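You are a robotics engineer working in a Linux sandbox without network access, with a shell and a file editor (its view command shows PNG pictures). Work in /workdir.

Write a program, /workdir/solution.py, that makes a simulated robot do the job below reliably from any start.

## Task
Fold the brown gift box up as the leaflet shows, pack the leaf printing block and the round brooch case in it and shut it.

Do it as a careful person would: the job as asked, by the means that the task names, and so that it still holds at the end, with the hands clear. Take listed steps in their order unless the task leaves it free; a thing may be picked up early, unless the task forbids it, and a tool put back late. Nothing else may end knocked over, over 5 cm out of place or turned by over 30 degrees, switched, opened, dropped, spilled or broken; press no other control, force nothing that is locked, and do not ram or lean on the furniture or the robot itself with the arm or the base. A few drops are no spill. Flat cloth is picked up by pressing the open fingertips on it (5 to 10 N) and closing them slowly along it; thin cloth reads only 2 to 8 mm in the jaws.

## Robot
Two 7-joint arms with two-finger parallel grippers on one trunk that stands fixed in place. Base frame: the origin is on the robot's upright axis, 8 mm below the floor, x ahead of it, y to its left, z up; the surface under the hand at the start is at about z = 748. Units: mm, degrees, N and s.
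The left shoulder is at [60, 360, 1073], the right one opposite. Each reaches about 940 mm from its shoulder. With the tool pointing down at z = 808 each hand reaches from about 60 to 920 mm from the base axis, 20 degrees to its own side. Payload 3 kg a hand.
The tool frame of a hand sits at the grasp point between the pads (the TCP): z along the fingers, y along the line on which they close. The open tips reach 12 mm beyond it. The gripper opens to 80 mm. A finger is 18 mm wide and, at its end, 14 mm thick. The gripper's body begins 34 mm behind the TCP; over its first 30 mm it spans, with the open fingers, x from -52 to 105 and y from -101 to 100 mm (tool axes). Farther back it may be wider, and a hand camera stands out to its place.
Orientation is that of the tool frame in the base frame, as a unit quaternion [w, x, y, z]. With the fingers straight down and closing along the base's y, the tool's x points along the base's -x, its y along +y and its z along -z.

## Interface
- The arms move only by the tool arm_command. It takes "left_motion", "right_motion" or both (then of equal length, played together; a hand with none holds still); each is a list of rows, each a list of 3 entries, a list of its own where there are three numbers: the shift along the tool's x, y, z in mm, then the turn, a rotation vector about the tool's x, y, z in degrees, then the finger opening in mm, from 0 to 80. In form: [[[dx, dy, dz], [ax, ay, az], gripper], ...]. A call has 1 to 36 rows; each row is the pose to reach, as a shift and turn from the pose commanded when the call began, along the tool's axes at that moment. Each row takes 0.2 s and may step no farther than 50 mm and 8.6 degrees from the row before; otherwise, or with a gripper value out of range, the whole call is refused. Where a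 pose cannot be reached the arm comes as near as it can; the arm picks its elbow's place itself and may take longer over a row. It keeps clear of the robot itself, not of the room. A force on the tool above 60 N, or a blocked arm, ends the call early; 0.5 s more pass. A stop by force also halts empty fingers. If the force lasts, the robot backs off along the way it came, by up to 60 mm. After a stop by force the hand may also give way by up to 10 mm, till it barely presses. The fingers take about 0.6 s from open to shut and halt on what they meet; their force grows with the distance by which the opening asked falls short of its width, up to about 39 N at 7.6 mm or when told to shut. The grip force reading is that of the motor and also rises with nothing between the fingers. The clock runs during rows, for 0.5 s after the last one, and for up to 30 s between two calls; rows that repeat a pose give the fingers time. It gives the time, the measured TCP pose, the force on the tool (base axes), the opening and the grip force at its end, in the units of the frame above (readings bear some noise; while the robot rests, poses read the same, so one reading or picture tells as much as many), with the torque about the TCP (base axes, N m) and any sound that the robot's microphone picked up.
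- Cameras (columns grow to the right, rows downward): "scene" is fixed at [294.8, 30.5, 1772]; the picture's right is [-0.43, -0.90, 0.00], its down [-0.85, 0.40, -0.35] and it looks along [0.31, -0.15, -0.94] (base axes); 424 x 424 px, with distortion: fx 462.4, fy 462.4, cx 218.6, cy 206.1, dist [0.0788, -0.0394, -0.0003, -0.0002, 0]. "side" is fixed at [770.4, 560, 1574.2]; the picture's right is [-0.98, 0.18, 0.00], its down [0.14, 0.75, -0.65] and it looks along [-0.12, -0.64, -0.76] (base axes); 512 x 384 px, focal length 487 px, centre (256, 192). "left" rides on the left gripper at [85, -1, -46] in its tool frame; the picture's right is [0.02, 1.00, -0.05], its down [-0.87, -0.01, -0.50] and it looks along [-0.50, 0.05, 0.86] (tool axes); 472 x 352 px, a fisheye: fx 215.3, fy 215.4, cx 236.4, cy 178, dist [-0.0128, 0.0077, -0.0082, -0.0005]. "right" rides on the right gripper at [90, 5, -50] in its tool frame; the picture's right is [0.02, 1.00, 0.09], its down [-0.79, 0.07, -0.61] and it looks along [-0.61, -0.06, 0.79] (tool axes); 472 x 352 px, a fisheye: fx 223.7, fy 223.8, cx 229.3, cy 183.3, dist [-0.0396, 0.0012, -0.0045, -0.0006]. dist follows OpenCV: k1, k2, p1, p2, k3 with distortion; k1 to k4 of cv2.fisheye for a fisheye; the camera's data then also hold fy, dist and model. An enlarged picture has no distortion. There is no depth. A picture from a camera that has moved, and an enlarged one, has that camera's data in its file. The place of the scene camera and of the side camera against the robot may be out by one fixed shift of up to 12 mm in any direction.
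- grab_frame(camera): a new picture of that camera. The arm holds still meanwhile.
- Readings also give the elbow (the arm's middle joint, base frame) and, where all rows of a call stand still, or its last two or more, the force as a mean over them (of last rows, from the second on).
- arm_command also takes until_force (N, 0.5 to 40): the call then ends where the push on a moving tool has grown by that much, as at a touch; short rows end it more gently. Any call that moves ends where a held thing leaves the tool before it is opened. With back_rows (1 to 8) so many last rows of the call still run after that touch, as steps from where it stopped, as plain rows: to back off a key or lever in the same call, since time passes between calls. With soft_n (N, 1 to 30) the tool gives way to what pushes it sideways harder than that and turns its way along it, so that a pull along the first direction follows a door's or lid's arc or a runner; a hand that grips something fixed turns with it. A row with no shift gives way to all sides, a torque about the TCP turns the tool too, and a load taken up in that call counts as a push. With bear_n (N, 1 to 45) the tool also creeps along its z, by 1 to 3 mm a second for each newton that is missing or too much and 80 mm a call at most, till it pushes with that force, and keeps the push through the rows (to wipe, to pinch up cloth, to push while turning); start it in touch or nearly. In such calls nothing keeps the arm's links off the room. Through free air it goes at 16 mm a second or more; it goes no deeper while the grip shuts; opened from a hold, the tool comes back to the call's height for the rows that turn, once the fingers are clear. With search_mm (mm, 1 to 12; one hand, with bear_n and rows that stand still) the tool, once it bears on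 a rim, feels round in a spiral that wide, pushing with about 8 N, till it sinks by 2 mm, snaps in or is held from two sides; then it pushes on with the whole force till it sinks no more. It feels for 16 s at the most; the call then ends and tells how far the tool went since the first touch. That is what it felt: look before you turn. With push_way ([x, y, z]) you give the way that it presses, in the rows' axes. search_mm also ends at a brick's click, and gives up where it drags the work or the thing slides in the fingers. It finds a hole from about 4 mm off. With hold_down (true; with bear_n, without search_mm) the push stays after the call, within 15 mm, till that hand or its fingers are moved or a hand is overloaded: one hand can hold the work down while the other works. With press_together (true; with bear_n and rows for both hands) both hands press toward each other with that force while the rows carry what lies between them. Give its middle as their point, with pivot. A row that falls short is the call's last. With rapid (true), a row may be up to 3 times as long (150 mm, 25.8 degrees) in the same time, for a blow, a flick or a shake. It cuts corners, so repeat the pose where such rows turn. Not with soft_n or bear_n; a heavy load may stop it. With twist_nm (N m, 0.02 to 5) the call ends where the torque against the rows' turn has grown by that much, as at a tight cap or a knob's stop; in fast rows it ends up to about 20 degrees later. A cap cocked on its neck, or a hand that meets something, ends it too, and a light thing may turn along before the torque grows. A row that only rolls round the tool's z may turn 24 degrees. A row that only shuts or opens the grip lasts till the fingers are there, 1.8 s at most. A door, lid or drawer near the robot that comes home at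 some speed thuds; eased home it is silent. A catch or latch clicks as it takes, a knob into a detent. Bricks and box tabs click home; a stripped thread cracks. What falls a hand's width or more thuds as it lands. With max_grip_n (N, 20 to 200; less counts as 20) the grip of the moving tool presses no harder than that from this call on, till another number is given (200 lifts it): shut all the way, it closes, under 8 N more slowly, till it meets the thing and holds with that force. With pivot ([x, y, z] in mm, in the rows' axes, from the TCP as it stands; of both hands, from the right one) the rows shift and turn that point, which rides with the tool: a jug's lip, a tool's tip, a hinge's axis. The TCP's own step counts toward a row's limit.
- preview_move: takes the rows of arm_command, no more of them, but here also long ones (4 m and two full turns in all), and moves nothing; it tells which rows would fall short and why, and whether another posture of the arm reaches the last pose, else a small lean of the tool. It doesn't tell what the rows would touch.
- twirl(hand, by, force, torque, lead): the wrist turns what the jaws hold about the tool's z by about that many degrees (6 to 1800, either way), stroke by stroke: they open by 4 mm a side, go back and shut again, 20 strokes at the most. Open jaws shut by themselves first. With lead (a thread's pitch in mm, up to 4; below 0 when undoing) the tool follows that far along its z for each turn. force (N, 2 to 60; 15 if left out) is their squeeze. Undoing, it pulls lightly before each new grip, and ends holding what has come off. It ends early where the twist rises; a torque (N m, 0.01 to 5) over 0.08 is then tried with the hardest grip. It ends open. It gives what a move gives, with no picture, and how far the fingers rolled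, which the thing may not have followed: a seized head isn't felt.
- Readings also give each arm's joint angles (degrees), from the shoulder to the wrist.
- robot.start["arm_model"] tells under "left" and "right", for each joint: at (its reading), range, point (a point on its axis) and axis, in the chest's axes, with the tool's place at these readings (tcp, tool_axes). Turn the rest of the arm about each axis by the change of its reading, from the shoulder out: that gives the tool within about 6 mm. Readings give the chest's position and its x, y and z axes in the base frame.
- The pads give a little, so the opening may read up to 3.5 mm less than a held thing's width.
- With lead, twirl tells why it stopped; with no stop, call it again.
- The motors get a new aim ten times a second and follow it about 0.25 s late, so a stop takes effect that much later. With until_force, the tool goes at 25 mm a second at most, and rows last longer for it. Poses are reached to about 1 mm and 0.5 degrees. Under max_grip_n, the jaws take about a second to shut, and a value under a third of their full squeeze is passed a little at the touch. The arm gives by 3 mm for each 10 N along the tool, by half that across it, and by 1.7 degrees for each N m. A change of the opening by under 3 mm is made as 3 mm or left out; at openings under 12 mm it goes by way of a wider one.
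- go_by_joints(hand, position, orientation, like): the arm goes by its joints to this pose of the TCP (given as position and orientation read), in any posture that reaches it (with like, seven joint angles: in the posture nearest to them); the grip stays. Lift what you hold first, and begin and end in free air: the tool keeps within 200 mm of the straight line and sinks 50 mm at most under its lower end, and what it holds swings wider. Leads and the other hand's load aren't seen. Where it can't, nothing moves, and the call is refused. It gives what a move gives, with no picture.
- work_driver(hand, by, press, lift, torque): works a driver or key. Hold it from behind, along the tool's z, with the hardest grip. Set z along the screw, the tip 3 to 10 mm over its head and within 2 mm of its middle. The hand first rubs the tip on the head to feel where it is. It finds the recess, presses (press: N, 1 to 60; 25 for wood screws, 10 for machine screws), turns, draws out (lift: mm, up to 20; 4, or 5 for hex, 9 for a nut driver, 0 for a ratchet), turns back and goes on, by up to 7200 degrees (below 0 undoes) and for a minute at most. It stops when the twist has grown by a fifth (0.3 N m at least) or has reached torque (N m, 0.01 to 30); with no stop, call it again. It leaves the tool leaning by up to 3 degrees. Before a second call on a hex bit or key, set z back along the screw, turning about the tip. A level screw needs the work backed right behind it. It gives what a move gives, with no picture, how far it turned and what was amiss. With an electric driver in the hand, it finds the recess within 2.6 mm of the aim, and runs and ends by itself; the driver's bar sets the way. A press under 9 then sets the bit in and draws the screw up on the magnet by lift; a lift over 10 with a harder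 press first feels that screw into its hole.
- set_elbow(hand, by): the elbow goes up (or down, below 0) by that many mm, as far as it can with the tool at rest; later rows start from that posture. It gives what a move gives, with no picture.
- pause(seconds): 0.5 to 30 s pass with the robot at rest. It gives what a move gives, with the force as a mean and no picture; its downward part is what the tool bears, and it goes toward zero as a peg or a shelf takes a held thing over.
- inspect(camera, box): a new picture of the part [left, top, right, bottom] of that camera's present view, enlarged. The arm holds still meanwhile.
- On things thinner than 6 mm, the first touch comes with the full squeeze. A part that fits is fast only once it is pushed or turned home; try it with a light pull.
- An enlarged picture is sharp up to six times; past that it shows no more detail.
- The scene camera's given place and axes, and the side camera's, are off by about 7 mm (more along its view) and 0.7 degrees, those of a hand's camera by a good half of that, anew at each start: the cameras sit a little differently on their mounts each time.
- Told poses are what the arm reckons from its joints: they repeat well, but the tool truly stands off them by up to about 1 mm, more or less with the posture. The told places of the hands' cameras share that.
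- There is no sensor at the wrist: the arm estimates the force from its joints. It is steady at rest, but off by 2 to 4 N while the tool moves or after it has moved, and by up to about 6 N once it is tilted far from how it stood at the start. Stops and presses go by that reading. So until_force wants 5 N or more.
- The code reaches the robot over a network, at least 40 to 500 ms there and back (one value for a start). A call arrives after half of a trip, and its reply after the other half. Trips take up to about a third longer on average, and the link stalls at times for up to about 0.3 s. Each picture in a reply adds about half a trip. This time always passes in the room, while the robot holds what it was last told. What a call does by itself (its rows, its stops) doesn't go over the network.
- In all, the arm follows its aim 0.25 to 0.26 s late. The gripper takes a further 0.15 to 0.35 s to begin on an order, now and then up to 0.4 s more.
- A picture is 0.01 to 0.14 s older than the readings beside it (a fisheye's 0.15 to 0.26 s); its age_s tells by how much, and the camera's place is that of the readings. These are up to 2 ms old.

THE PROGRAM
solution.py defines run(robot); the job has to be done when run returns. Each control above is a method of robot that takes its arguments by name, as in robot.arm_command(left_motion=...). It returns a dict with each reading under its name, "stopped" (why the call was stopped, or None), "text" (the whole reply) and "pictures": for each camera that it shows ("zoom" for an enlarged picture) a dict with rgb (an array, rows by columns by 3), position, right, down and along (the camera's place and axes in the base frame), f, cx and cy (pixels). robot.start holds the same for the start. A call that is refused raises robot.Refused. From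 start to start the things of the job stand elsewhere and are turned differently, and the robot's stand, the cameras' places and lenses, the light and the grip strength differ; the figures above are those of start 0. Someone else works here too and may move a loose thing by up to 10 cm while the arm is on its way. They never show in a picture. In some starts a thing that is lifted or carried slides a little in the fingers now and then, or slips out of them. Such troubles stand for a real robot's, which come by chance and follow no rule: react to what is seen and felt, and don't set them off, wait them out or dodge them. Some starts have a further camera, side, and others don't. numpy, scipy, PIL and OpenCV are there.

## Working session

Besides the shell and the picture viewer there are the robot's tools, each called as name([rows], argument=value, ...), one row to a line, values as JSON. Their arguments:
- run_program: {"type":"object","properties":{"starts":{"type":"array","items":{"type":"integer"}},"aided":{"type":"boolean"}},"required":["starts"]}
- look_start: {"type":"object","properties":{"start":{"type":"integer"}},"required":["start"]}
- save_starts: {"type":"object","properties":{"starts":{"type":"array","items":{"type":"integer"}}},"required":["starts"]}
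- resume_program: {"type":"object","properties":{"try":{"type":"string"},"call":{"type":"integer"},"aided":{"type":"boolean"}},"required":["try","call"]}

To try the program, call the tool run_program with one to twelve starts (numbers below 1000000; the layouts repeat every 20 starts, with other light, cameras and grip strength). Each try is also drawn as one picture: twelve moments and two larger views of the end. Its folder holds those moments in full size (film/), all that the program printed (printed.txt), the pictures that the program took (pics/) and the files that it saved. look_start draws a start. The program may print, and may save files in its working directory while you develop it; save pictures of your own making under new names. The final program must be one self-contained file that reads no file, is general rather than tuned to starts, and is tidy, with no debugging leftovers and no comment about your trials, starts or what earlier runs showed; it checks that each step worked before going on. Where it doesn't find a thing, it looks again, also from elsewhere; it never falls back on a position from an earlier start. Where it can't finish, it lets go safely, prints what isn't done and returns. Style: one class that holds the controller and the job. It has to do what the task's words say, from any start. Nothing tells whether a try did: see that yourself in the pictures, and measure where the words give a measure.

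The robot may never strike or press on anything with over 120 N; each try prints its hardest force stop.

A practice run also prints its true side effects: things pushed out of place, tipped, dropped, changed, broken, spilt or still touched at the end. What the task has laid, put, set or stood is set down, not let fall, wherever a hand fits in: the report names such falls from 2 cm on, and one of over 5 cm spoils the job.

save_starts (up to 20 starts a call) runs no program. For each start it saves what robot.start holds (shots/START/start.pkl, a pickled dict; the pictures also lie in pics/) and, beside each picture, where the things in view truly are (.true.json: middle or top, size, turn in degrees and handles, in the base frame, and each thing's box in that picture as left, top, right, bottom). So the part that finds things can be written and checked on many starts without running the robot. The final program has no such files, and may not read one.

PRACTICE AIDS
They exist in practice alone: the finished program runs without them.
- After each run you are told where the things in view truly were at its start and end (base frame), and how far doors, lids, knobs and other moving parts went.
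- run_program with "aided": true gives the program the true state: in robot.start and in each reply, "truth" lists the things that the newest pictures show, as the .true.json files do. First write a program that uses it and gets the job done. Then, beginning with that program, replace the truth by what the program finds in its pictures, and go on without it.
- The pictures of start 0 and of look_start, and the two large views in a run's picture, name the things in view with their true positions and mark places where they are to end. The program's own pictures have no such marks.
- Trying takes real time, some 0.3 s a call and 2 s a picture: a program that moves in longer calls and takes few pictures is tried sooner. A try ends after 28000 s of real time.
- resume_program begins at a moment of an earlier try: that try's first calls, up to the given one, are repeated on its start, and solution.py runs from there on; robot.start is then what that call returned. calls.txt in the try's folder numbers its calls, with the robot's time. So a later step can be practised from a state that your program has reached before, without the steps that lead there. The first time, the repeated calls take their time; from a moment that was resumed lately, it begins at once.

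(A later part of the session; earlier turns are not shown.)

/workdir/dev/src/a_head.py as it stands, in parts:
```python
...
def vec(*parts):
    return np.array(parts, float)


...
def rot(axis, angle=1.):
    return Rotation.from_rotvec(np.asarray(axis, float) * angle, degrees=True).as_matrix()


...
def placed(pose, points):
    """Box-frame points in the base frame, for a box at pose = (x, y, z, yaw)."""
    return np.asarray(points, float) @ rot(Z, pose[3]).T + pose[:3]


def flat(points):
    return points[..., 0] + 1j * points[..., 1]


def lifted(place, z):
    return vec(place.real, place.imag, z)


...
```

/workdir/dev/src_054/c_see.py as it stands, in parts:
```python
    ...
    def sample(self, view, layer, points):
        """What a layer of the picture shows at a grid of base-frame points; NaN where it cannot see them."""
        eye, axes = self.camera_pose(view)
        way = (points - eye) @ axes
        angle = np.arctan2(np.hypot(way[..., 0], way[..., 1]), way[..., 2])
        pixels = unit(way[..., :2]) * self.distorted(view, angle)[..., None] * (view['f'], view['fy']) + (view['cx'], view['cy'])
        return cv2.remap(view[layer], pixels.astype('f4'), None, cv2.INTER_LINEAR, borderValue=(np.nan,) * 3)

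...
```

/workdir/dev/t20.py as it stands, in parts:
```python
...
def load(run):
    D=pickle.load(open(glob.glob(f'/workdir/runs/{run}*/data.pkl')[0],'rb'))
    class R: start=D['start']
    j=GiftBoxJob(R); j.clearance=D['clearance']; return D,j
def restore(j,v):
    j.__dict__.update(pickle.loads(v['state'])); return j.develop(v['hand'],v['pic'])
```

```bash
cd /workdir && cat dev/src/d_plan.py dev/src/e_fold.py
```

```text
    # ---------------------------------------------------------------- making room

    def map_table(self, views):
        """Find the table's near edge, and how far each place is from the other things that stand on it."""
        cell = 3
        grid = self.table_grid(cell)
        blank = np.zeros(grid.shape[:2], 'u1')
        for corners, _ in shape(self.folds).values():
            cv2.fillConvexPoly(blank, np.round((placed(self.box, corners) - grid[0, 0])[:, 1::-1] / cell).astype('i4'), 1)
        apart = ndimage.distance_transform_edt(blank == 0) * cell > 14
        rise, brown, marked, seen = (np.zeros(blank.shape) for _ in range(4))
        for view in views:
            light = np.log(self.sample(view, 'colour', grid)[..., 1])
            table = np.nanmedian(light[apart & (ndimage.distance_transform_edt(blank == 0) * cell < 60)])
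            beyond, before = np.roll(light, -3, axis=0), np.roll(light, 3, axis=0)
            step = np.roll(light, -1, axis=0) - np.roll(light, 1, axis=0)
            rise += np.where(apart & (beyond > table - .4) & (beyond > before + .1) & (step > 0), np.minimum(step, .4), 0)
            brown += ndimage.binary_opening((self.sample(view, 'warmth', grid) > BROWN * 1.3) & apart, iterations=2)
            marked += np.hypot(*np.gradient(light)) > .03
            seen += ~np.isnan(light)
        best = -1
        for inward in np.exp(1j * np.radians(np.arange(-20, 20, .5))):
            depth, under_box = (flat(grid) / inward).real.ravel(), (flat(self.box) / inward).real
            votes = np.bincount((depth // cell + 200).astype(int), rise.ravel() * (depth < under_box - 30))
            votes = np.convolve(votes, (1, 2, 1), 'same')
            if votes.max() > best:
                best, self.edge = votes.max(), (inward, (votes.argmax() - 199.5) * cell)
        on_table = apart & (self.inset(flat(grid)) > 20) & (np.abs(grid[..., 1] + 100) < 550)
        things = (brown > 0) & on_table
        things |= (marked > 0) & on_table & (ndimage.distance_transform_edt(~things) * cell < 60)
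        things = ndimage.binary_opening(ndimage.binary_closing(things, iterations=8)) | (on_table & (seen == 0))
        distance = ndimage.distance_transform_edt(~things) - ndimage.distance_transform_edt(things)
        self.clearance = distance * cell, flat(grid[0, 0]), cell

    def room(self, places):
        """How far places are from the nearest thing on the table."""
        distance, corner, cell = self.clearance
        cells = (places - corner) / cell
        return ndimage.map_coordinates(distance, (cells.real, cells.imag), order=0, mode='nearest')

    def inset(self, places):
        """How far places lie behind the table's near edge."""
        return (places / self.edge[0]).real - self.edge[1]

    def spot_cost(self, stage, places, turns):
        """How badly each of these poses of the box suits a stage."""
        def lack(margin, softness):
            return np.logaddexp(0, -margin / softness) * softness

        outline, support, farthest, nearest = stage
        zone = np.concatenate([np.linspace(a, b, int(abs(a - b) / 35) + 1, endpoint=False) for a, b in zip(outline, outline[1:])])
        zone = np.r_[zone, .4 * zone[::2].real + 1j * zone[::2].imag]
        zone = np.r_[zone, -zone.conj()]
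        elbow_room = abs(places + np.outer(nearest, turns) - SHOULDER['right']).min(axis=0)
        return (5 * lack(self.room(places[:, None] + turns[:, None] * zone).min(axis=1), 8)
                + 2.5 * lack(self.inset(places + turns * support), 8)
                + 8 * lack(785 - abs(places + turns * farthest - SHOULDER['left']), 8)
                + 8 * lack(elbow_room - 232, 9) + .5 * lack(elbow_room - 350, 20)
                + (np.angle(turns, True) / 4) ** 2 + (np.angle(turns, True) / 14) ** 6 + abs(places - 480) / 10)

    def choose_spot(self, stage):
        """The pose of the box that suits a stage best."""
        places = flat(self.table_grid(7)[28:100, 65:145]).ravel()
        yaws = np.arange(-21, 22, 3)
        costs = [self.spot_cost(stage, places, np.full(len(places), np.exp(1j * np.radians(yaw)))) for yaw in yaws]
        yaw, place = np.unravel_index(np.argmin(costs), np.shape(costs))
        return vec(places[place].real, places[place].imag, self.box[2], yaws[yaw])

    def plan_push(self, goal):
        """The first of up to four pushes that take the blank to a good spot; None if it lies well as it is."""
        def lack(margin):
            return np.maximum(0, -margin).reshape(*margin.shape[:2], -1).max(axis=2)

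        pushes = list(steady_pushes())
        edge, way, opening, shifts, swings = map(np.array, zip(*pushes))
        outline = np.array([58 + 189j, 72 + 184j, 114 + 139j, 125 + 118j, 126 + 40j, 126 - 40j, 124 - 120j,
                            113 - 182j, 113 - 261j, 56 - 324j, -324j, 187j])
        outline = np.r_[outline, -outline[:-2].conj()]
        hand = (edge - 19 * way)[:, None, None]
        fingers = hand + way[:, None, None] * (-9 + 1j * vec(-1, 1) * (opening[:, None, None] / 2 + 14))
        body = hand + way[:, None, None] * (-20 + 1j * vec(-100, 100))
        place, turn = np.array([flat(self.box)]), np.exp(1j * np.radians(self.box[3:]))
        spent, first = np.zeros(1), None
        best = self.spot_cost(TRAY_STAGE, place, turn)[0], None
        for _ in range(4):
            places, turns = place[:, None, None] + turn[:, None, None] * shifts, turn[:, None, None] * swings

            def at(points):
                return places[..., None] + turns[..., None] * points

            stretch = abs(at(hand) - SHOULDER['right'])
            spent = (spent[:, None] + 6 + abs(shifts[:, -1]) / 30 + 6 * lack(self.room(at(outline)[:, :, 1:]) - 12)
                     + 40 * lack(self.room(at(fingers)) - 6) + 2 * lack(self.room(at(body)) + 15)
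                     + 30 * lack(np.minimum(stretch - 235, 775 - stretch)) + 12 * (lack(self.inset(at(fingers)) + 10) > 0)
                     + 2 * lack(self.inset(at(np.array([-62j, -230j, 130j]))) - (90, 30, 20))).ravel()
            place, turn = places[..., -1].ravel(), turns[..., -1].ravel()
            first = np.arange(len(pushes)) if first is None else np.repeat(first, len(pushes))
            yaw = np.angle(turn, True)
            order = np.argsort(spent + .3 * abs(place - flat(goal)) + abs(yaw - goal[3]))[:3000]
            totals = spent[order] + self.spot_cost(TRAY_STAGE, place[order], turn[order])
            if totals.min() < best[0]:
                best = totals.min(), pushes[first[order[totals.argmin()]]]
            _, distinct = np.unique(np.c_[place.real // 25, place.imag // 25, yaw // 8][order], axis=0, return_index=True)
            place, turn, spent, first = (a[order[np.sort(distinct)[:50]]] for a in (place, turn, spent, first))
        return best[1]

    def survey(self):
        """Look over the table with both hands, find the blank and map what stands around it."""
        for ahead, aside, height in ((0, 0, 480), (60, -90, 520), (-30, 110, 430)):
            views, self.box = [], vec(0, 0, TABLE, 0)
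            for x in (400 + ahead, 640 + ahead):
                self.travel_both({'left': self.lookout('left', (x, 200 + aside, height), lean=10),
                                  'right': self.lookout('right', (x, -260 + aside, height), lean=10)}, 340)
                views += [self.photograph(hand) for hand in HANDS]
            for view in views[1:]:
                self.box[2] = TABLE
                self.search_box(view)
                if self.fit(views, reaches=(16, 8, 4), calibrate=True, height_known=False)['all'] > .5:
                    return self.map_table(views)
        raise RuntimeError('the blank is not to be found')

    def locate(self, hand, y, creases=(), height=280):
        """Look at the box from above its end at y, and update its pose and the named creases."""
        for rise in (0, 80, 160):
            self.travel(hand, self.lookout(hand, (0, y, height + rise), -90 * HANDS[hand], rise / 10 - 5))
            self.swing_elbow(hand, self.elbows[hand])
            view, folds = self.photograph(hand), self.folds
            for lost in (False, True):
                if lost:
                    self.search_box(view)
                self.fit([view], (), (12, 6))
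                self.guess_folds(view, creases)
                if self.fit([view], creases, (12, 6, 4))['all'] > .55:
                    return
                self.folds = folds
        raise RuntimeError('the box is not to be seen as expected')

    def feel_table(self, hand='right'):
        """Touch the blank's floor: that gives the table's height."""
        def at(z):
            return self.key((0, 0, z), tool(90), 80)

        self.travel(hand, at(30), 150)
        if not self.touch(hand, at(-25)):
            raise RuntimeError('the table is not where it seemed')
        self.box[2] += self.spot(hand)[2] - 3
        self.move(hand, [at(-1.5)], 3)
        self.box[2] += self.spot(hand)[2] - 3

    def push_blank(self, hand='right'):
        """Push the flat blank by its edges to where there is room to fold it."""
        goal = self.choose_spot(TRAY_STAGE)
        for _ in range(12):
            self.locate(hand, -250, height=330)
            push = self.plan_push(goal)
            if push is None:
                return
            edge, way, opening, shifts, turns = push
            middle = self.easy_roll(hand, self.box) - 40 - self.box[3]
            roll = middle + wrap(2 * (np.angle(way, True) - middle)) / 2
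            centre = shifts[-1] / (1 - turns[-1])

            def at(turn, gap, z):
                place = centre + turn * (edge - (9 + gap) * way - centre)
                return self.key((place.real, place.imag, z), tool(roll + np.angle(turn, True)), opening)

            # Fingertips that start beyond the table must pass over its edge.
            z = 1 if self.inset(flat(at(1, 9, 0)[0])) > 50 else 1.9
            self.travel(hand, at(1, 9, 4))
            self.move(hand, [at(1, 9, z)] * 2)
            z += np.clip(z - self.spot(hand)[2], -.7, .7)
            blocked = self.move(hand, [at(turn, 0, z) for turn in turns[-1] ** np.linspace(0, 1, 9)], 8, 4,
                                may_stop=True, until_force=12)
            self.move(hand, [self.shifted(hand, vec(-4 * way.real, -4 * way.imag, 4))])
            if not blocked:
                self.box = vec(*placed(self.box, (shifts[-1].real, shifts[-1].imag, 0)), self.box[3] + np.angle(turns[-1], True))
        raise RuntimeError('the blank does not go to a free place')

    def calibrate_cameras(self):
        """See the blank with each hand rolled three ways: that tells how the cameras really sit on the hands."""
        views = []
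        for hand, own in (('right', -1), ('left', 1)):
            middle = self.easy_roll(hand, self.box) - self.box[3] - 15 * own
            for roll, back, height, lean in ((90, 110, 280, 5), (0, 110, 210, 12), (-90, -10, 300, 18)):
                roll = middle + roll * own
                self.travel(hand, self.lookout(hand, vec(0, 20 * own - 50, height) - back * rot(Z, roll) @ X, roll, lean))
                views.append(self.photograph(hand))
            self.park(hand)
        if self.fit(views, reaches=(10, 4, 4), calibrate=True)['all'] < .6:
            raise RuntimeError('the views of the blank do not agree')

    # ---------------------------------------------------------------- folding

    def hold(self, hand, y, lean=15, opening=80, height=110):
        """Pin the card to the table at y with two fingertips, the wrist leaning to the hand's own side."""
        own = HANDS[hand]

        def at(z):
            return self.key((0, y, z), tool(-90 * own, 0, lean * own), opening, (9, 0, TIP))

        self.travel(hand, self.key((0, y + 25 * own, 115), tool(-90 * own, 0, 8 * own), opening), height)
        self.swing_elbow(hand, 38)
        self.travel(hand, at(8))
        self.pinning.add(hand)
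        z = -8
        for _ in range(3):
            self.move(hand, [at(z)], 4)
            if self.force(hand)[2] > 34:
                break
            z -= min((38 - self.force(hand)[2]) / 2.1, 8)

    def on_wall(self, lean, z=41):
        """The left hand's pose with its fingertips on the outer edge of the front wall's top."""
        return self.key((0, 83, z), tool(-90, 0, lean), 50, (1, 0, TIP))

    def hold_wall(self):
        """Pin the tray down by its front wall. A hand that leant any farther would squeeze the tray out from under it."""
        self.travel('left', self.key((0, 110, 130), tool(-90), 50))
        self.swing_elbow('left', 45)
        self.travel('left', self.on_wall(26, 57))
        self.pinning.add('left')
        self.move('left', [self.on_wall(26)], 4)

    def lag(self, hand, way):
        """How far a hand stays behind its aim along a way (base axes); this grows with what it pushes against."""
        return (self.aim[hand][0] - self.measured(hand)[0]) @ unit(way)

    def lift_edge(self, hand, name, effort):
        """Get a panel off the table: push on its cut edge with a finger and lead it up."""
        def pad(out, z):
            return self.key(lifted(along + way * (crease + out), z), *finger)

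        def at(angle, push, dz=0.):
            return pad((width - push) * cos(angle) + .9 * sin(angle), 1.5 + (width - push) * sin(angle) - .9 * cos(angle) + dz)

        if name in ENDS:
            way, (crease, width), along, push = 1j * HANDS[hand], ENDS[name], 0, 7.5 + effort
            finger = tool(), 0, (0, -14 * HANDS[hand], TIP)
        else:
            way, (crease, width, y, _) = name[1], WALLS[name[0]]
            along, push = 1j * y, 9 + effort
            wrist, *body = flat(placed(self.box, [(way * (crease + width + x), y + dy, 0) for x, dy in ((14, -70), (120, 10), (120, -50))]))
            # The back of a finger reaches deeper than its pad, but then the hand needs more room.
            if 265 < abs(wrist - SHOULDER[hand]) < 770 and self.room(np.array(body)).min() > -5:
                finger = tool(90, -.7 * way, -22), 0, (9, 14 * way, TIP)
            else:
                finger, push = (tool(90, 2.5 * way, -22), 80, (9, -40 * way, TIP)), push + 2
        self.travel(hand, at(0, -5, 4))
        self.move(hand, [at(0, -5, -2.5)], 2.5)
        # A fingertip that slides away from the robot digs in, so it may hardly bear on the table.
        sink = self.lag(hand, -Z) - 2.5 - np.interp(way.real, (-1, 0, 1), (.3, .7, 2.1))
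        self.move(hand, [at(0, -5, sink), at(0, -1, sink), at(0, 3, sink), at(1, .7 * push, sink)]
                  + [at(angle, push - abs(angle - 16) / 25) for angle in range(4, 61, 4)], 3.5)
        self.move(hand, [pad(.64 * width + 6, .77 * width + 7), pad(.77 * width + 12, .64 * width + 11)], 8)
        self.folds[name] = 14

    def fold_wall(self, name, top, hand='right'):
        """Push a side or a wing over to the angle top and keep it there while its crease takes the set."""
        def at(angle, gap=0.):
            if angle > 90:
                out, z = (width - 10) * cos(angle), (width - 10) * sin(angle)
            else:
                out, z = width * cos(angle) + gap - 2 * min(1, (90 - angle) / 30), max(6.4, width * sin(angle) - 10)
            place = side * (crease + out + 1.5 * sin(angle)), y, z + 1.5 - 1.5 * cos(angle)
            return self.eased(hand, self.key(place, tool(90, 0, -19), 76, (9, -38 * side, TIP)))

        side, (crease, width, _, y) = name[1], WALLS[name[0]]
        self.travel(hand, at(self.folds[name], 9))
        self.move(hand, [at(angle) for angle in np.linspace(self.folds[name], top, 18)])
        self.wait(SET_TIME + 4)
        self.move(hand, [at(angle) for angle in np.linspace(top, .45 * top, 7)])
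        self.folds[name] = top * KEPT

    def lift_panels(self, hand, names, eye):
        """Lift panels till a look from above y = eye shows that they all stand off the table."""
        for effort in (0, 1.5, 0, 3, 1, -1.5, 2, 0, 3.5, 1):
            for name in names:
                if self.folds.get(name, 0) < 15:
                    self.lift_edge(hand, name, effort)
                    self.locate(hand, eye, names)
            if all(self.folds[name] >= 15 for name in names):
                return
        raise RuntimeError('a panel does not come off the table')

    def set_walls(self, names, eye, wanted):
        """Overfold both sides or both wings till they rest at about the wanted angle."""
        for name in names:
            for more in (0, 3, 5):
                self.fold_wall(name, wanted / KEPT + more)
                self.locate('right', eye, names)
                if self.folds[name] > wanted - 4.5:
                    break
            if self.folds[name] < wanted - 15:
                raise RuntimeError(f'a {name[0]} does not stay up')

    def fold_sides(self):
        self.hold('left', 62, 22)
        self.locate('right', -225)
        self.lift_panels('right', SIDES, -225)
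        self.hold('left', 170, 9)
        self.locate('right', -210, SIDES)
        self.set_walls(SIDES, -210, 89.5)

    def turn_ear(self, hand, side):
        """Take an ear between the fingers and roll the hand about the ear's crease."""
        end = HANDS[hand]
        sense, crease, top = side * end, vec(side * 76.8, end * 78.3, 31), 90 / KEPT
        middle = self.easy_roll(hand, placed(self.box, crease)) - self.box[3]
        roll = min((-270, -90, 90, 270), key=lambda r: abs(r + sense * 78 - middle))

        def at(angle, opening, out=0.):
            place = crease + rot(Z, sense * angle) @ vec(0, end * 41, 0) + side * out * X
            return self.key(place, tool(roll + sense * angle), opening)

        start = self.folds.get(('ear', side, end), 0)
        out = 1 + 35 * cos(self.folds['side', side])
        self.travel(hand, at(start, 40, out + 2))
        self.move(hand, [at(start, 14, out)] * 2 + [at(start, 0, out / 2)] * 4)
        self.move(hand, [at(angle, 0) for angle in np.linspace(start, top, 21)], swing=8.5)
        self.wait(6)
        self.move(hand, [at(angle, 0) for angle in np.linspace(top, 85, 10)], swing=8.5)
        self.grip(hand, 30)
        self.folds['ear', side, end] = 86

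    def fold_ears(self, hand):
        ears = [('ear', side, HANDS[hand]) for side in (1, -1)]
        for _ in range(3):
            for ear in ears:
                if self.folds.get(ear, 0) < 50:
                    self.turn_ear(hand, ear[1])
            self.locate(hand, 210 * HANDS[hand], SIDES + ears)
            if all(self.folds[ear] >= 50 for ear in ears):
                return
        raise RuntimeError('an ear does not stay in')

    def fold_back_ears(self):
        self.fold_ears('right')

    def fold_front_ears(self):
        self.hold('right', -168)
        self.locate('left', 210, SIDES)
        self.fold_ears('left')

    def pinching(self, hand):
        return self.reading[hand + '_width'] > 1

    def pinch_end(self, hand, name):
        """Raise the last panel at the hand's end of the blank and take it between the fingers."""
        def way(angle):
            return vec(0, end * cos(angle), sin(angle))

        def under(angle, along, opening, shift=(0, 0, 0)):
            place = vec(0, end * crease, 1.5) + along * way(angle) + 1.5 * way(angle - 90) + shift
            return self.key(place, tool(0, 0, end * angle * (90 / PINCHED - 1)), opening, (0, end * opening / 2, TIP))

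        end, (crease, width) = HANDS[hand], ENDS[name]
        self.locate(hand, end * (crease + 115))
        for _ in range(3):
            self.lift_panels(hand, [name], end * (crease + 115))
            self.travel(hand, under(22, width, width + 8, (0, end * 9, -7)))
            self.move(hand, [under(angle, width, width + 8, -2 * end * Y - 10 * way(90 - angle / 3))
                             for angle in np.linspace(22, PINCHED, 12)])
            self.move(hand, [under(PINCHED, width - 19, 30, 13.5 * way(PINCHED - 90))], 4)
            self.grip(hand, 0)
            if self.pinching(hand):
                return
            self.locate(hand, end * (crease + 115), [name])
        raise RuntimeError('the end of the blank does not come between the fingers')

    def astride(self, y, z, lean, opening, pad=1):
        """The pose astride the front wall that has the tip of the outer pad (1) or of the inner one (-1) at y, z."""
        return self.key((0, y, z), tool(0, 0, lean), opening, (0, pad * max(opening, 10) / 2, TIP))

    def fold_front(self, hand='left'):
        """Pull the front wall up, then roll its top and the inner wall over the ears."""
        def pulled(wall):
            inner = PINCHED + wall * (1 - PINCHED / 90)
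            place = vec(0, 81.5, 1.5) + rot(X, wall) @ (52.5 * Y) + rot(X, inner) @ (33 * Y)
            return self.key(place, tool(0, 0, 90 - inner), 0)

        self.hold('right', -115)
        self.pinch_end(hand, 'inner')
        self.move(hand, [pulled(wall) for wall in np.linspace(0, 90, 16)])
        self.wait(SET_TIME)
        self.move(hand, [pulled(wall) for wall in np.linspace(90, 55, 6)])
        self.grip(hand, 42)
        self.move(hand, [self.astride(*k, 42) for k in ((180, 105, 20), (214, 85, 25), (204, 50, 30))], 15)
        self.move(hand, [self.astride(*k, 42) for k in ((142, 50, 37), (113, 44, 40), (98, 41, 40), (85, 41, 40), (85, 41, 10))], 5, 3)

    def tuck_front(self, hand='left'):
        """Stroke the inner wall down and pinch it against the ears at its foot, where its tabs rub over the floor."""
        self.move(hand, [self.astride(85, z, 0, opening) for z, opening in ((34, 41), (27, 37), (20, 33))], 2.5, 3)
        for _ in range(3):
            self.move(hand, [self.astride(84, 11, 0, 29)] * 2, 2.5)
            self.move(hand, [self.astride(83, z, 0, 0) for z in np.linspace(11, 14, 8)])
            self.wait(3)
            if 7 < self.reading[hand + '_width'] < 13 and self.spot(hand)[2] < 24:
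                self.box[:3] = placed(self.box, (self.spot(hand)[1] - 78) * Y)
                return
        raise RuntimeError('the inner wall does not come down over the ears')

    def lock_front(self, hand='left'):
        """Drag the pinched inner wall down, then press on the wall's top with the palm till both tabs click home."""
        def inner_pad(*pose):
            return self.astride(*pose, pad=-1)

        for more, opening in ((0, 13.5), (3, 12), (5, 16), (6, 11), (6, 13)):
            self.move(hand, [inner_pad(73, 15, 0, 0)] * 4 + [inner_pad(73, -more, 0, 0)], 2)
            self.move(hand, [inner_pad(73, 10, 0, 0)] + [inner_pad(73, 10, 0, opening)] * 3, 4)
            for y, z, lean in ((75, 4, -2), (76, -1, -4), (77, -5, -6), (78, -8, -8), (78, -10 - more, -10)):
                if self.force(hand)[2] < 40:
                    self.move(hand, [inner_pad(y, z, lean, opening)], 2)
            self.wait(5)
            self.move(hand, [inner_pad(73, 8, 0, opening)], 4)
            if self.clicks >= 2:
                break
        else:
            raise RuntimeError('the tabs do not click')
        self.move(hand, [inner_pad(63, 8, 0, 30)] * 3, 4)
        self.folds.update({name: 90 for name in ('front', 'top', 'inner', ('side', 1), ('side', -1), ('ear', 1, 1), ('ear', -1, 1))})

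    def carry_tray(self, hand='left'):
        """Pull the tray by its front wall to where both hands reach the lid."""
        goal = self.choose_spot(LID_STAGE)
        self.move(hand, [self.key((0, 78, 25), tool(), 30)])
        self.grip(hand, 4)
        self.park('right', 30)
        self.box = goal
        self.move(hand, [self.key((0, 78, 26), tool(), 4)], 15, 4)
        self.grip(hand, 40)
        self.locate('right', -340)

    def by_flap(self, wall, lid, flap):
        """The pose of the hand that pinches the flap, with back wall, lid and flap rising from the table at these angles."""
        links = ((49, wall), (153.2 + wall / 60, lid), (22, flap))
        place = vec(0, -81.5, 1.5) + sum(length * vec(0, -cos(angle), sin(angle)) for length, angle in links)
        return self.key(place, tool(0, 0, flap - 90), 0)

    def raise_back(self, hand='right'):
        """Pull the back wall upright by the lid's flap, then lay the lid down again to fold its wings."""
        self.hold('left', -140, 20, 70)
        self.pinch_end(hand, 'flap')
        self.hold_wall()
        way_up = [self.by_flap(wall, wall, PINCHED + wall * (1 - PINCHED / 90)) for wall in (1.5, 2.5, 4, *np.linspace(6, 90, 24))]
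        self.move(hand, way_up)
        self.move(hand, way_up[::-1])
        self.move('left', [self.key(vec(0, -81.5, 0) + rot(X, angle) @ vec(0, 166, 52), tool(-90, 0, 25), 80, (1, 0, TIP))
                           for angle in range(0, 34, 2)])
        self.hold('left', -140, 20, 70, 170)
        self.grip(hand, 70)
        self.folds['flap'] = 35
        self.locate(hand, -380, ['flap'])

    def fold_wings(self):
        self.lift_panels('right', WINGS, -400)
        self.hold('left', -140, 20, 42)
        self.locate('right', -400, WINGS)
        self.set_walls(WINGS, -400, 92)

    def fold_flap(self, hand='right'):
        """Fold the flap only so far that it will still spring against the front wall and keep the lid shut."""
        self.pinch_end(hand, 'flap')
        self.hold_wall()
        self.move(hand, [self.by_flap(1, 1, flap) for flap in np.linspace(PINCHED, 113, 10)])
        self.wait(SET_TIME)

    def stand_lid(self, hand='right'):
        """Pull the back wall up again and crease the lid's hinge, so that the lid stands open off the table."""
        self.move(hand, [self.by_flap(wall, wall, max(113, wall + 49)) for wall in np.linspace(3, 84, 24)])
        self.wait(SET_TIME)
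        self.move(hand, [self.by_flap(wall, 84, 133) for wall in np.linspace(80, 38, 10)])
        self.wait(6)
        self.move(hand, [self.by_flap(42, 66, 126)], 10)
        if not self.pinching(hand):
            raise RuntimeError('the flap has slipped out of the fingers')
        self.grip(hand, 40)
        self.move(hand, [self.shifted(hand, (0, 25, 45))])
        self.folds.update(back=40, lid=24, flap=60)
        self.park(hand)

    def roll_lid(self):
        """Roll the lid down with the right hand, one finger backing the wall, while the left tucks the flap in."""
        def behind(y, z, lean):
            return self.key((0, y, z), tool(0, 0, -lean), 80, (0, -40, TIP))

        def on_lid(gape):
            return behind(-83, 41, (gape + 6.5) / 1.04)

        def in_front(y, z):
            return self.key((0, y, z), tool(-90, 0, 42), 50, (-9, 0, TIP))

        def on_flap(gape, bend):
            _, y, z = vec(0, -81.5, 50.5) + rot(X, gape) @ (153.2 * Y) + rot(X, gape - bend) @ vec(0, 30, 1.5)
            return in_front(y, max(z, 67))

        self.hold_wall()
        self.travel('right', behind(-390, 15, 20))
        self.move('right', [behind(*k) for k in ((-325, 15, 20), (-261, 15, 37), (-184, 15, 54), (-120, 28, 58))] + [on_lid(54)], 8, 4)
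        self.move('left', [self.on_wall(42, 45)], 4, 2)
        self.move('right', [on_lid(33)], 4, 2)
        self.pinning.clear()
        self.move('left', [in_front(85, 62), in_front(112, 66), in_front(112, 122)], 8)
        self.move('right', [on_lid(25)], 4, 2)
        self.move('left', [on_flap(25, bend) for bend in range(20, 109, 8)], 3)
        steps = [(gape, min(108, 78 + 2 * gape)) for gape in range(24, 7, -1)]
        self.play({'left': [on_flap(*step) for step in steps], 'right': [on_lid(gape) for gape, _ in steps]})
        self.move('left', [in_front(100, 70)], 6)
        self.move('right', [on_lid(2)], 4, 1)
        self.wait(10)
        self.move('right', [self.shifted('right', (0, -10, 60))], 10)
        self.folds = {name: 90 for name in PANELS if name[0] != 'tab' and name != 'floor'}

    def shut_lid(self):
        for _ in range(3):
            self.roll_lid()
            self.park('left')
            self.wait(10)
            self.locate('right', -250, ['back', 'lid'], 240)
            if self.folds['back'] + self.folds['lid'] > 174:
                return self.park('right')
        raise RuntimeError('the lid does not stay shut')
```

```bash
cd /workdir && cat dev/src/f_pack.py dev/src/g_job.py; cat dev/t20.py dev/t21.py; cat dev/dbg.py dev/m2.py dev/mk.sh dev/sm.sh dev/lg.sh dev/ed.py; ls runs | tail -20
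```

```text
    # ---------------------------------------------------------------- packing

    def look_for(self, name, hand='left'):
        """Find one of the goods and look at it from straight above: its place and heading in the box frame."""
        for place in (60 + 240j, 180 + 200j, -40 + 380j, 120 - 20j, -100 + 60j):
            for height in (380, 260, 260, 260):
                roll = self.easy_roll(hand, placed(self.box, lifted(place, 0))) - self.box[3] - 70
                self.travel(hand, self.lookout(hand, lifted(place, height), roll, 12), 200)
                found = self.find_good(self.photograph(hand), name)
                if not found:
                    break
                if height < 300 and abs(found[0] - place) < 20:
                    return found
                place = found[0]
        raise RuntimeError(f'the {name} is not to be found')

    @staticmethod
    def choose_grip(name, lying):
        """How to take one of the goods: (the fingers' room beside the other one and the tray's walls, the hand's roll)."""
        def room(roll):
            corners = (vec(-9, 0, 9)[:, None] + 1j * (GOODS[name]['opening'] / 2 + vec(0, 7, 14))).ravel()
            fingers = middle + np.r_[corners, -corners] * np.exp(1j * np.radians(roll))
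            gaps = [abs(outside(fingers, 76.5, 78)) - 4]
            for other, (place, angle) in lying.items():
                own = (fingers - place) / np.exp(1j * np.radians(angle))
                if other != name:
                    gaps.append(outside(own, 40, 24) if other == 'block' else abs(own) - 28)
            return min(np.min(gaps), 12)

        middle, along = lying[name]
        rolls = [wrap(2 * along + 90) / 2 - 45] if name == 'block' else range(-150, 31, 10)
        roll = max(rolls, key=lambda roll: room(roll) - abs(roll + 80) / 50)
        return room(roll), roll

    def take_up(self, name, place, roll, hand='left'):
        """Go down over one of the goods, if it still lies there, and grip it. Tells whether it is in the hand."""
        def at(z):
            return self.key(lifted(place, z), tool(roll), GOODS[name]['opening'])

        self.travel(hand, at(105))
        found = self.find_good(self.photograph(hand), name)
        if found and abs(found[0] - place) > 14:
            return False
        self.move(hand, [at(60)], 12)
        if not self.touch(hand, at(-6)) or self.spot(hand)[2] > 15.5:
            return False
        self.move(hand, [at(self.spot(hand)[2] + 7)])
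        self.grip(hand, 0)
        return 5 < GOODS[name]['opening'] - self.reading[hand + '_width'] < 26

    def carry_to(self, place, roll, hand='left'):
        """Carry what the hand holds, low except over the tray, and lower it till it stands. Tells whether it is still held."""
        def at(where, z):
            return self.key(lifted(where, z), tool(roll), 0)

        here = self.spot(hand)
        far = here[1] > 150 > place.imag
        keys = [self.shifted(hand, ((45 if far else 73) - here[2]) * Z)]
        keys += [at(place.real + 150j, z) for z in (45, 73) if far] + [at(place, 73)] * 2
        if not self.move(hand, keys, 14, 6, may_stop=True):
            self.touch(hand, at(place, 0))
        self.wait(1)
        return self.reading[hand + '_width'] > 30

    def pack_one(self, name, place, roll, goal, hand='left'):
        """Bring one of the goods to a goal in the tray; tells whether it was set down there."""
        done = self.take_up(name, place, roll) and self.carry_to(goal, GOODS[name]['roll'])
        if done and self.spot(hand)[2] > 19:
            self.carry_to(place, roll)
            done = False
        self.grip(hand, min(self.reading[hand + '_width'] + 8, 80))
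        self.move(hand, [self.shifted(hand, 70 * Z)], 12)
        return done

    def pack_goods(self):
        def clear_of_the_lid(name):
            place, angle = lying[name]
            half = (29, 29) if name == 'case' else abs(rot(Z, angle)[:2, :2]) @ (40, 24)
            return abs(place.real) + half[0] < 66 and -80 + half[1] < place.imag < 66 - half[1]

        set_down = set()
        for _ in range(10):
            self.locate('left', 110, ['back', 'lid'], 330)
            lying = {name: self.look_for(name) for name in GOODS}
            grips = {name: self.choose_grip(name, lying) for name in GOODS}
            loose = [name for name in GOODS if not clear_of_the_lid(name) or name not in set_down and grips[name][0] > 0]
            if not loose:
                return
            name = max(loose, key=lambda name: min(grips[name][0], 4))
            set_down.discard(name)
            beside_case = 15 * (name == 'block' and clear_of_the_lid('case'))
            if self.pack_one(name, lying[name][0], grips[name][1], GOODS[name]['place'] + beside_case):
                set_down.add(name)
        raise RuntimeError('the goods do not go into the tray')

    # ---------------------------------------------------------------- the job

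    def let_go(self):
        """Set down what is carried, open the hands and draw them up out of the work."""
        self.pinning.clear()
        self.aim = {hand: (*self.measured(hand), self.aim[hand][2]) for hand in HANDS}
        for hand in ('right', 'left'):
            try:
                width = self.reading[hand + '_width']
                if width - self.aim[hand][2] > 30:
                    self.touch(hand, self.shifted(hand, -self.spot(hand)[2] * Z))
                self.grip(hand, min(width + 12, 80), may_stop=True)
                position, turn, opening = self.aim[hand]
                self.move(hand, [(position + 20 * Z - back * turn[:, 2], turn, opening) for back in (0, 110)], 10)
            except (RuntimeError, self.robot.Refused) as trouble:
                print(f'The {hand} hand could not be drawn back: {trouble}')

    def steps(self):
        return {'finding the blank': (self.survey, self.feel_table),
                'making room for it': (self.push_blank, self.calibrate_cameras),
                'folding the sides': (self.fold_sides,),
                'folding the ears': (self.fold_back_ears, self.fold_front_ears),
                'folding and locking the front wall': (self.fold_front, self.tuck_front, self.lock_front),
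                'folding the back wall': (self.carry_tray, self.raise_back),
                'folding the wings and the flap': (self.fold_wings, self.fold_flap, self.stand_lid),
                'packing the block and the case': (self.pack_goods,),
                'shutting the lid': (self.shut_lid,)}

    def run(self):
        to_do = self.steps()
        try:
            for name in list(to_do):
                for step in to_do[name]:
                    step()
                del to_do[name]
            print('The box is folded, packed and shut.')
        except (RuntimeError, self.robot.Refused) as trouble:
            self.let_go()
            print(f'Stopped: {trouble}. Not done: {", ".join(to_do)}.')


def run(robot):
    GiftBoxJob(robot).run()
import sys,glob,pickle
src=''.join(open(f).read() for f in sorted(glob.glob('/workdir/dev/src/*.py'))); exec(src)
def load(run):
    D=pickle.load(open(glob.glob(f'/workdir/runs/{run}*/data.pkl')[0],'rb'))
    class R: start=D['start']
    j=GiftBoxJob(R); j.clearance=D['clearance']; return D,j
def restore(j,v):
    j.__dict__.update(pickle.loads(v['state'])); return j.develop(v['hand'],v['pic'])
import sys,glob,pickle,re
t=open('/workdir/dev/t20.py').read().replace("exec(src)","src=src.replace('            middle += x[row, column]','            self.sc.append(round(score,2))\\n            middle += x[row, column]').replace('return (middle, angle) if','self.mid=middle; return (middle, angle) if'); exec(src)")
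exec(t)
NM={'block':'leaf printing block','case':'round brooch case'}
for run in sys.argv[2:]:
    D,j=load(run); name=sys.argv[1]; out=[]
    for v in D['views']:
        if 'look_for' in v['tag'] and NM[name] in v['T']:
            view=restore(j,v); j.sc=[]; j.find_good(view,name)
            tr=flat((vec(*v['T'][NM[name]]['centre'])-j.box[:3])@rot(Z,j.box[3])); eye=(view['position']-j.box[:3])@rot(Z,j.box[3])
            if abs(flat(eye)-tr)<130 or eye[2]>300: out.append(('T' if abs(tr)<90 else 'b')+('H' if eye[2]>300 else '')+f"{j.sc[1]*100:.0f}"+(f"!{abs(j.mid-tr):.0f}" if abs(j.mid-tr)>10 else ''))
    print(run,*out,flush=True)

import time, pickle, traceback, glob
np.set_printoptions(legacy='1.25',precision=1, suppress=True, linewidth=200)
AB={'left side':'Ls','right side':'Rs','left front ear':'Lfe','right front ear':'Rfe','left back ear':'Lbe','right back ear':'Rbe','front wall':'fw','wall top':'wt','inner wall':'iw','back wall':'bw','lid':'lid','left lid wing':'Lw','right lid wing':'Rw','lid flap':'fl'}
def truebox(T):
    if 'brown gift box' not in T: return np.full(4,np.nan)
    b=T['brown gift box']; P=[b['centre'][:2]];Q=[(0,0)]
    for k,q in (('front wall',(0,81.5)),('back wall',(0,-81.5)),('left side',(76.5,0)),('right side',(-76.5,0))):
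        if k in T: P.append(T[k]['pivot'][:2]);Q.append(q)
    if all(abs(T[k]['now'])<3 for k in ('lid','back wall') if k in T):
        for k,q in (('lid',(0,-130.5)),('lid flap',(0,-283.7))):
            if k in T: P.append(T[k]['pivot'][:2]);Q.append(q)
    if len(P)<3: return vec(*b['centre'][:2],b['foot_top_z'][0],wrap(b['yaw']-180))
    P=np.array(P)@(1,1j);Q=np.array(Q)@(1,1j); r=((P-P.mean())*(Q-Q.mean()).conj()).sum(); r/=abs(r); o=P.mean()-r*Q.mean()
    return vec(o.real,o.imag,b['foot_top_z'][0],np.degrees(np.angle(r)))
class Spy:
    def __init__(s,robot): s.r=robot; s.start=robot.start; s.Refused=robot.Refused; s.n=0; s.T={}; s.note(robot.start); s.job=None; s.t0=time.time(); s.states={}
    def note(s,r):
        if r.get('truth'): s.T={t['name'].replace('brown gift box ',''):t for t in r['truth']}
        return r
    def __getattr__(s,k):
        def f(**kw):
            if s.job: s.states[s.n]=s.job.state()
            if s.n>1100 or time.time()-s.t0>3600: raise TimeoutError('WATCHDOG')
            s.n+=1; return s.note(getattr(s.r,k)(**kw))
        return f
class Dbg(GiftBoxJob):
    SKIP=('robot','reading','lens','D','last','logf','clearance')
    def __init__(s,robot,resume=None):
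        s.logf=open('log.txt','w'); s.last={}
        spy=Spy(robot)
        if resume:
            D=pickle.load(open(glob.glob(f'/workdir/runs/{resume[0]}/data.pkl')[0],'rb')); spy.start=D['start']
        super().__init__(spy); s.D={'start':spy.start,'views':[]}
        if resume:
            s.__dict__.update(pickle.loads(D['states'][resume[1]])); s.clearance=D['clearance']; spy.n=resume[1]; spy.states=D['states']; s.wait(.5)
        spy.job=s
    def state(s): return pickle.dumps({k:v for k,v in s.__dict__.items() if k not in s.SKIP})
    def short(s):
        out=[]; T=s.robot.T
        for k,a in AB.items():
            if k in T and abs(T[k]['now']-s.last.get(k,0))>=1: out.append(f"{a}={T[k]['now']:.0f}"); s.last[k]=T[k]['now']
        if 'brown gift box' in T:
            e=s.box-truebox(T)
            if np.abs(e-s.last.get('e',99)).max()>1: out.append(f'err{e}'); s.last['e']=e
            if T['brown gift box']['tilt']!=s.last.get('t',0): s.last['t']=T['brown gift box']['tilt']; out.append(f"tilt{s.last['t']}")
        return ' '.join(out)
    def log(s,*a): print(s.robot.n,f"{s.reading['time_s']:.0f}s",*a,s.short(),file=s.logf,flush=True)
    def where(s):
        return '/'.join(f.name for f in traceback.extract_stack() if hasattr(GiftBoxJob,f.name) and f.name not in ('take','play','move','run','fit','__init__'))
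    def take(s,r):
        super().take(r); w=s.where()
        if 'photograph' in w or ('swing_elbow' in w and not r['stopped'] and s.robot.n>20): return
        ex=' | '.join(l for l in r['text'].split('\n') if not l.startswith(('left_','right_','chest','time_s','hardest press','stops so far','left joints','right joints')) and 'as much as was asked' not in l)
        h=s.last.get('h',[])
        s.log(w,*[f"{k[0]}{s.spot(k)} F{s.force(k).round()} w{r[k+'_width']}"+s.elb(k) for k in h],ex[:150])
    def play(s,paths,*a,**k):
        s.last['h']=list(paths); return super().play(paths,*a,**k)
    def develop(s,h,p):
        s.D['views'].append(dict(n=s.robot.n,tag=s.where(),hand=h,pic=p,T=s.robot.T,state=s.state())); return super().develop(h,p)
    def fit(s,views,creases=(),*a,**k):
        q=super().fit(views,creases,*a,**k)
        if a!=((12,6),): s.last.pop('e',0); s.log('  FIT',s.where(),s.box.round()[[0,1,3]],f"{q['all']:.2f}",*[round(s.folds[c]) for c in creases])
        return q
    def find_good(s,v,name):
        f=super().find_good(v,name); t=s.robot.T.get({'block':'leaf printing block','case':'round brooch case'}[name])
        tr=t and (np.round(flat((vec(*t['centre'])-s.box[:3])@rot(Z,s.box[3]))),round(wrap(t['yaw']-s.box[3]-180)),round(t['foot_top_z'][0]-s.box[2]),t['tilt'])
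        s.log('GOOD',name,f and (np.round(f[0]),wrap(f[1])),tr); return f
    def lag(s,h,w):
        v=super().lag(h,w); s.log('LAG',round(v,1)); return v
    def balls(s,k):
        P,R=s.arm_chain(k,s.reading[k+'_joint angles']); zt=R[:,2]; W,O,E,S=P[5],P[7]-207.4*zt,P[3],P[0]
        u=unit(O-W); n=unit(np.cross(u,zt))*-HANDS[k]; f=rot(unit(np.cross(E-S,W-S)),12.13)@unit(W-E)
        B=[(W+n*80,52),(W+n*20,55),(W+n*95-f*55,38),(W+n*85-f*110,36),(W+n*50-f*170,52),(W-f*230,58),(W-f*320,60),(E,75),(O-zt*35,48),(O+zt*10,50),(O+zt*70,45)]
        B+=[(P[7]+R@vec(*p),r) for *p,r in [(0,y,-60,27) for y in (-75,-37,0,37,75)]+[(-35,0,-80,20),(87,0,-58,22)]]
        al=unit(W-S); sd=unit(np.cross(Z,al))
        return np.array([b[0] for b in B]),np.array([b[1] for b in B]),HANDS[k]*heading(((E-S)@np.cross(al,sd),(E-S)@sd))
    def elb(s,k):
        L,R=s.balls('left'),s.balls('right'); D=np.linalg.norm(L[0][:,None]-R[0][None],axis=2)-L[1][:,None]-R[1][None]; D[11:,11:]=999
        A=L if k=='left' else R; sw=A[2]; J=s.reading[k+'_joint angles']; low=(A[0][:8,2]-A[1][:8]).min()-s.box[2]
        lo,hi=np.transpose(s.robot.start['arm_model'][k]['range']); m=np.minimum(J-lo,hi-J)
        q=[h for h in s.pinning if h!=k and s.force(h)[2]<20]
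        return ((f' sw{sw:.0f}' if abs(sw-s.elbows[k])>25 and k not in s.pinning else '')+(f' GAP{D.min():.0f}' if D.min()<25 else '')+(f' LOW{low:.0f}' if low<50 else '')
          +(f' LIM{m.argmin()+1}:{J[m.argmin()]:.0f}' if m.min()<5 else '')+''.join(f' WEAK{s.force(h)[2]:.0f}' for h in q))
    def dump(s):
        s.robot.states[s.robot.n]=s.state(); s.D['states']=s.robot.states; s.D['clearance']=getattr(s,'clearance',None); pickle.dump(s.D,open('data.pkl','wb'))
def run(robot):
    j=Dbg(robot,RESUME)
    try: main(j)
    except Exception as e:
        print('EXC',j.robot.n,repr(e)[:200]); j.log(traceback.format_exc())
    finally: j.dump()
RESUME=None
RESUME=None
FROM='survey'; TO=None
def main(j):
    S=GiftBoxJob.steps(j); flat_=[f for v in S.values() for f in v]; names=[f.__name__ for f in flat_]
    keep=names[names.index(FROM):names.index(TO) if TO else None]
    def wrap_(f):
        def g():
            j.log('STEP',f.__name__)
            try: f()
            except Exception: j.log(traceback.format_exc()); raise
        return g
    j.SKIP=j.SKIP+('steps','SKIP')
    j.steps=lambda:{k:[wrap_(f) for f in v if f.__name__ in keep] for k,v in S.items()}
    j.run()
#!/bin/sh
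# mk.sh [RUNDIR CALL FROM [TO]]
cd /workdir; cat dev/src/*.py dev/dbg.py dev/m2.py > solution.py
[ -n "$2" ] && echo "RESUME=('$1',$2); FROM='$3'; TO='$4'" >> solution.py
python3 -m py_compile solution.py
#!/bin/sh
# sm.sh RUN : one-glance summary of each start
for d in /workdir/runs/$1*; do echo "== ${d##*/} $(tail -1 $d/printed.txt | cut -c1-150)"; grep ' STEP' $d/log.txt | awk '{printf "%s:%s ", substr($4,1,12), $1}' | sed 's/[()"]//g'; echo; grep -o 'leant on something, up to [0-9]*\|GAP[-0-9]*\|LOW[-0-9]*\|LIM[0-9]\|out of reach\|held thing' $d/log.txt | sed 's/GAP\(1\|2\)[0-9]/GAP\1x/' | sort | uniq -c | tr -s ' ' | tr '\n' ';'; echo " lifts $(grep -c LAG $d/log.txt)"; done
#!/bin/sh
# lg.sh RUNDIRPREFIX from to [all]
awk -v a=${2:-0} -v b=${3:-9999} '$1>=a && $1<=b' /workdir/runs/$1*/log.txt | grep -v '^  ' | grep -v "${4}travel [lr]\[[^=]*w[0-9.]*  *$" | sed 's/  */ /g; s/\[ /[/g; s/\. / /g; s/\.\]/]/g; s/ \]/]/g; s/^\([0-9]*\) [0-9]*s \([a-z_]*\/\)*\([a-z_]*\)/\1 \3/; s/ {}//g; s/FIT [a-z_/]*/FIT/; s/hand out of reach, approached as far as the arm can/OOR/; s/-0 /0 /g; s/\.0\([] ]\)/\1/g' | sed "s/the held thing left the tool; the commanded pose is now the measured one/HELD/; s/stopped in row/row/" | cut -c1-${C:-150}
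def sub(p,*pairs):
    p='/workdir/dev/'+p; s=open(p).read()
    for a,b in zip(pairs[::2],pairs[1::2]):
        assert s.count(a)==1,(s.count(a),a); s=s.replace(a,b)
    open(p,'w').write(s)
def fn(p,name,text):
    import re
    p='/workdir/dev/'+p; s=open(p).read(); a=s.index('    def '+name+'(')
    m=re.search(r'\n\n(    (def |@static|# ---)|$)',s[a:]); b=a+m.start()+1 if m else len(s)
    open(p,'w').write(s[:a]+text+s[b:])
052_start33
052_start38
053_start38
054_start24
054_start26
054_start27
054_start31
054_start33
054_start35
055_start24
055_start35
056_start24
056_start35
057_start100
057_start101
057_start102
057_start103
057_start105
057_start108
057_start116
```

```bash
cd /workdir && cat > dev/t22.py <<'EOF'
exec(open('/workdir/dev/t20.py').read())
NM={'block':'leaf printing block','case':'round brooch case'}
tiles=[]
for run in sys.argv[1:]:
    D,j=load(run); out=[]; n=0
    for v in D['views']:
        if 'look_for' in v['tag'] and NM['case'] in v['T']:
            view=restore(j,v)
            tr=flat((vec(*v['T'][NM['case']]['centre'])-j.box[:3])@rot(Z,j.box[3])); eye=(view['position']-j.box[:3])@rot(Z,j.box[3])
            x,y=np.mgrid[-80:80:2,-80:80:2]
            grid=placed(j.box,lifted(tr,28)+np.dstack([x,y,0*x]))
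            w=j.sample(view,'warmth',grid)
            hue=cv2.blur(np.nan_to_num(w),(15,15))[40,40]; hid=cv2.blur(np.isnan(w).astype('f4'),(27,27))[40,40]
            out.append(('T' if abs(tr)<90 else 'b')+('H' if eye[2]>300 else '')+f"{hue:.2f}"+(f'/h{hid:.2f}' if hid>0 else '')+f'/d{abs(flat(eye)-tr):.0f}')
            if abs(tr)<90 and n<8:
                x,y=np.mgrid[-80:80:1,-80:80:1]
                c=j.sample(view,'colour',placed(j.box,lifted(tr,28)+np.dstack([x,y,0*x]))); tiles.append(np.clip(np.nan_to_num(c),0,255).astype('u1')); n+=1
    while n<8: tiles.append(np.zeros((160,160,3),'u1')); n+=1
    print(run,*out,flush=True)
cv2.imwrite('/workdir/v/a.png',np.vstack([np.hstack(tiles[i:i+8]) for i in range(0,len(tiles),8)])[...,::-1])
EOF
python3 dev/t22.py 057_start116 057_start100 057_start102 057_start105 054_start33
```

```text
057_start116 bH-0.06/d123 b-0.04/d107 bH-0.06/d123 b-0.05/d1 bH-0.06/d122 b-0.06/d289 bH-0.06/d122 b-0.05/d1 TH-0.05/d291 T-0.05/d119 TH-0.05/d292 T-0.05/d100 TH-0.04/h0.33/d311 TH-0.05/d413 TH-0.04/d137 T-0.04/d100 TH-0.05/d190 T-0.05/d101
057_start100 bH-0.04/d74 b-0.04/d122 bH-0.04/d73 b-0.04/d1 bH-0.04/d74 b0.00/h1.00/d292 bH-0.04/d74 b-0.04/d3 TH-0.04/h0.14/d291 TH0.00/h1.00/d310 TH0.00/h1.00/d422 TH-0.04/d136 T-0.03/d62 TH-0.04/h0.14/d291 T-0.03/d13
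057_start102 bH-0.06/d128 b-0.06/d105 bH-0.06/d127 b-0.06/d2 bH-0.06/d129 b-0.07/d258 bH-0.06/d128 b-0.06/d2 bH-0.06/d45 b-0.07/d215 bH-0.05/d45 b-0.06/d2 TH-0.05/h0.29/d292 T-0.05/d67 TH-0.05/h0.29/d291 TH0.00/h1.00/d310 TH0.00/h1.00/d423 TH-0.05/d135 T-0.05/d5
057_start105 bH-0.06/d123 b-0.06/d112 bH-0.06/d123 b-0.05/d4 bH-0.06/d123 b0.00/h1.00/d339 bH-0.06/d123 b-0.05/d3 TH-0.05/h0.21/d292 T-0.05/d68 TH-0.05/h0.19/d291 TH0.00/h1.00/d310 TH0.00/h1.00/d423 TH-0.05/d136 T-0.04/d4
054_start33 bH-0.05/d124 b-0.03/h0.43/d74 bH-0.05/d124 b-0.04/d2 TH-0.04/d290 T-0.03/d352 TH-0.04/d291 T-0.02/h0.12/d157 TH-0.03/d292 T-0.03/d173 TH-0.02/h0.45/d310 T-0.03/d173 TH-0.04/d381 T-0.03/d173 TH-0.04/d291 T-0.02/h0.13/d158
```

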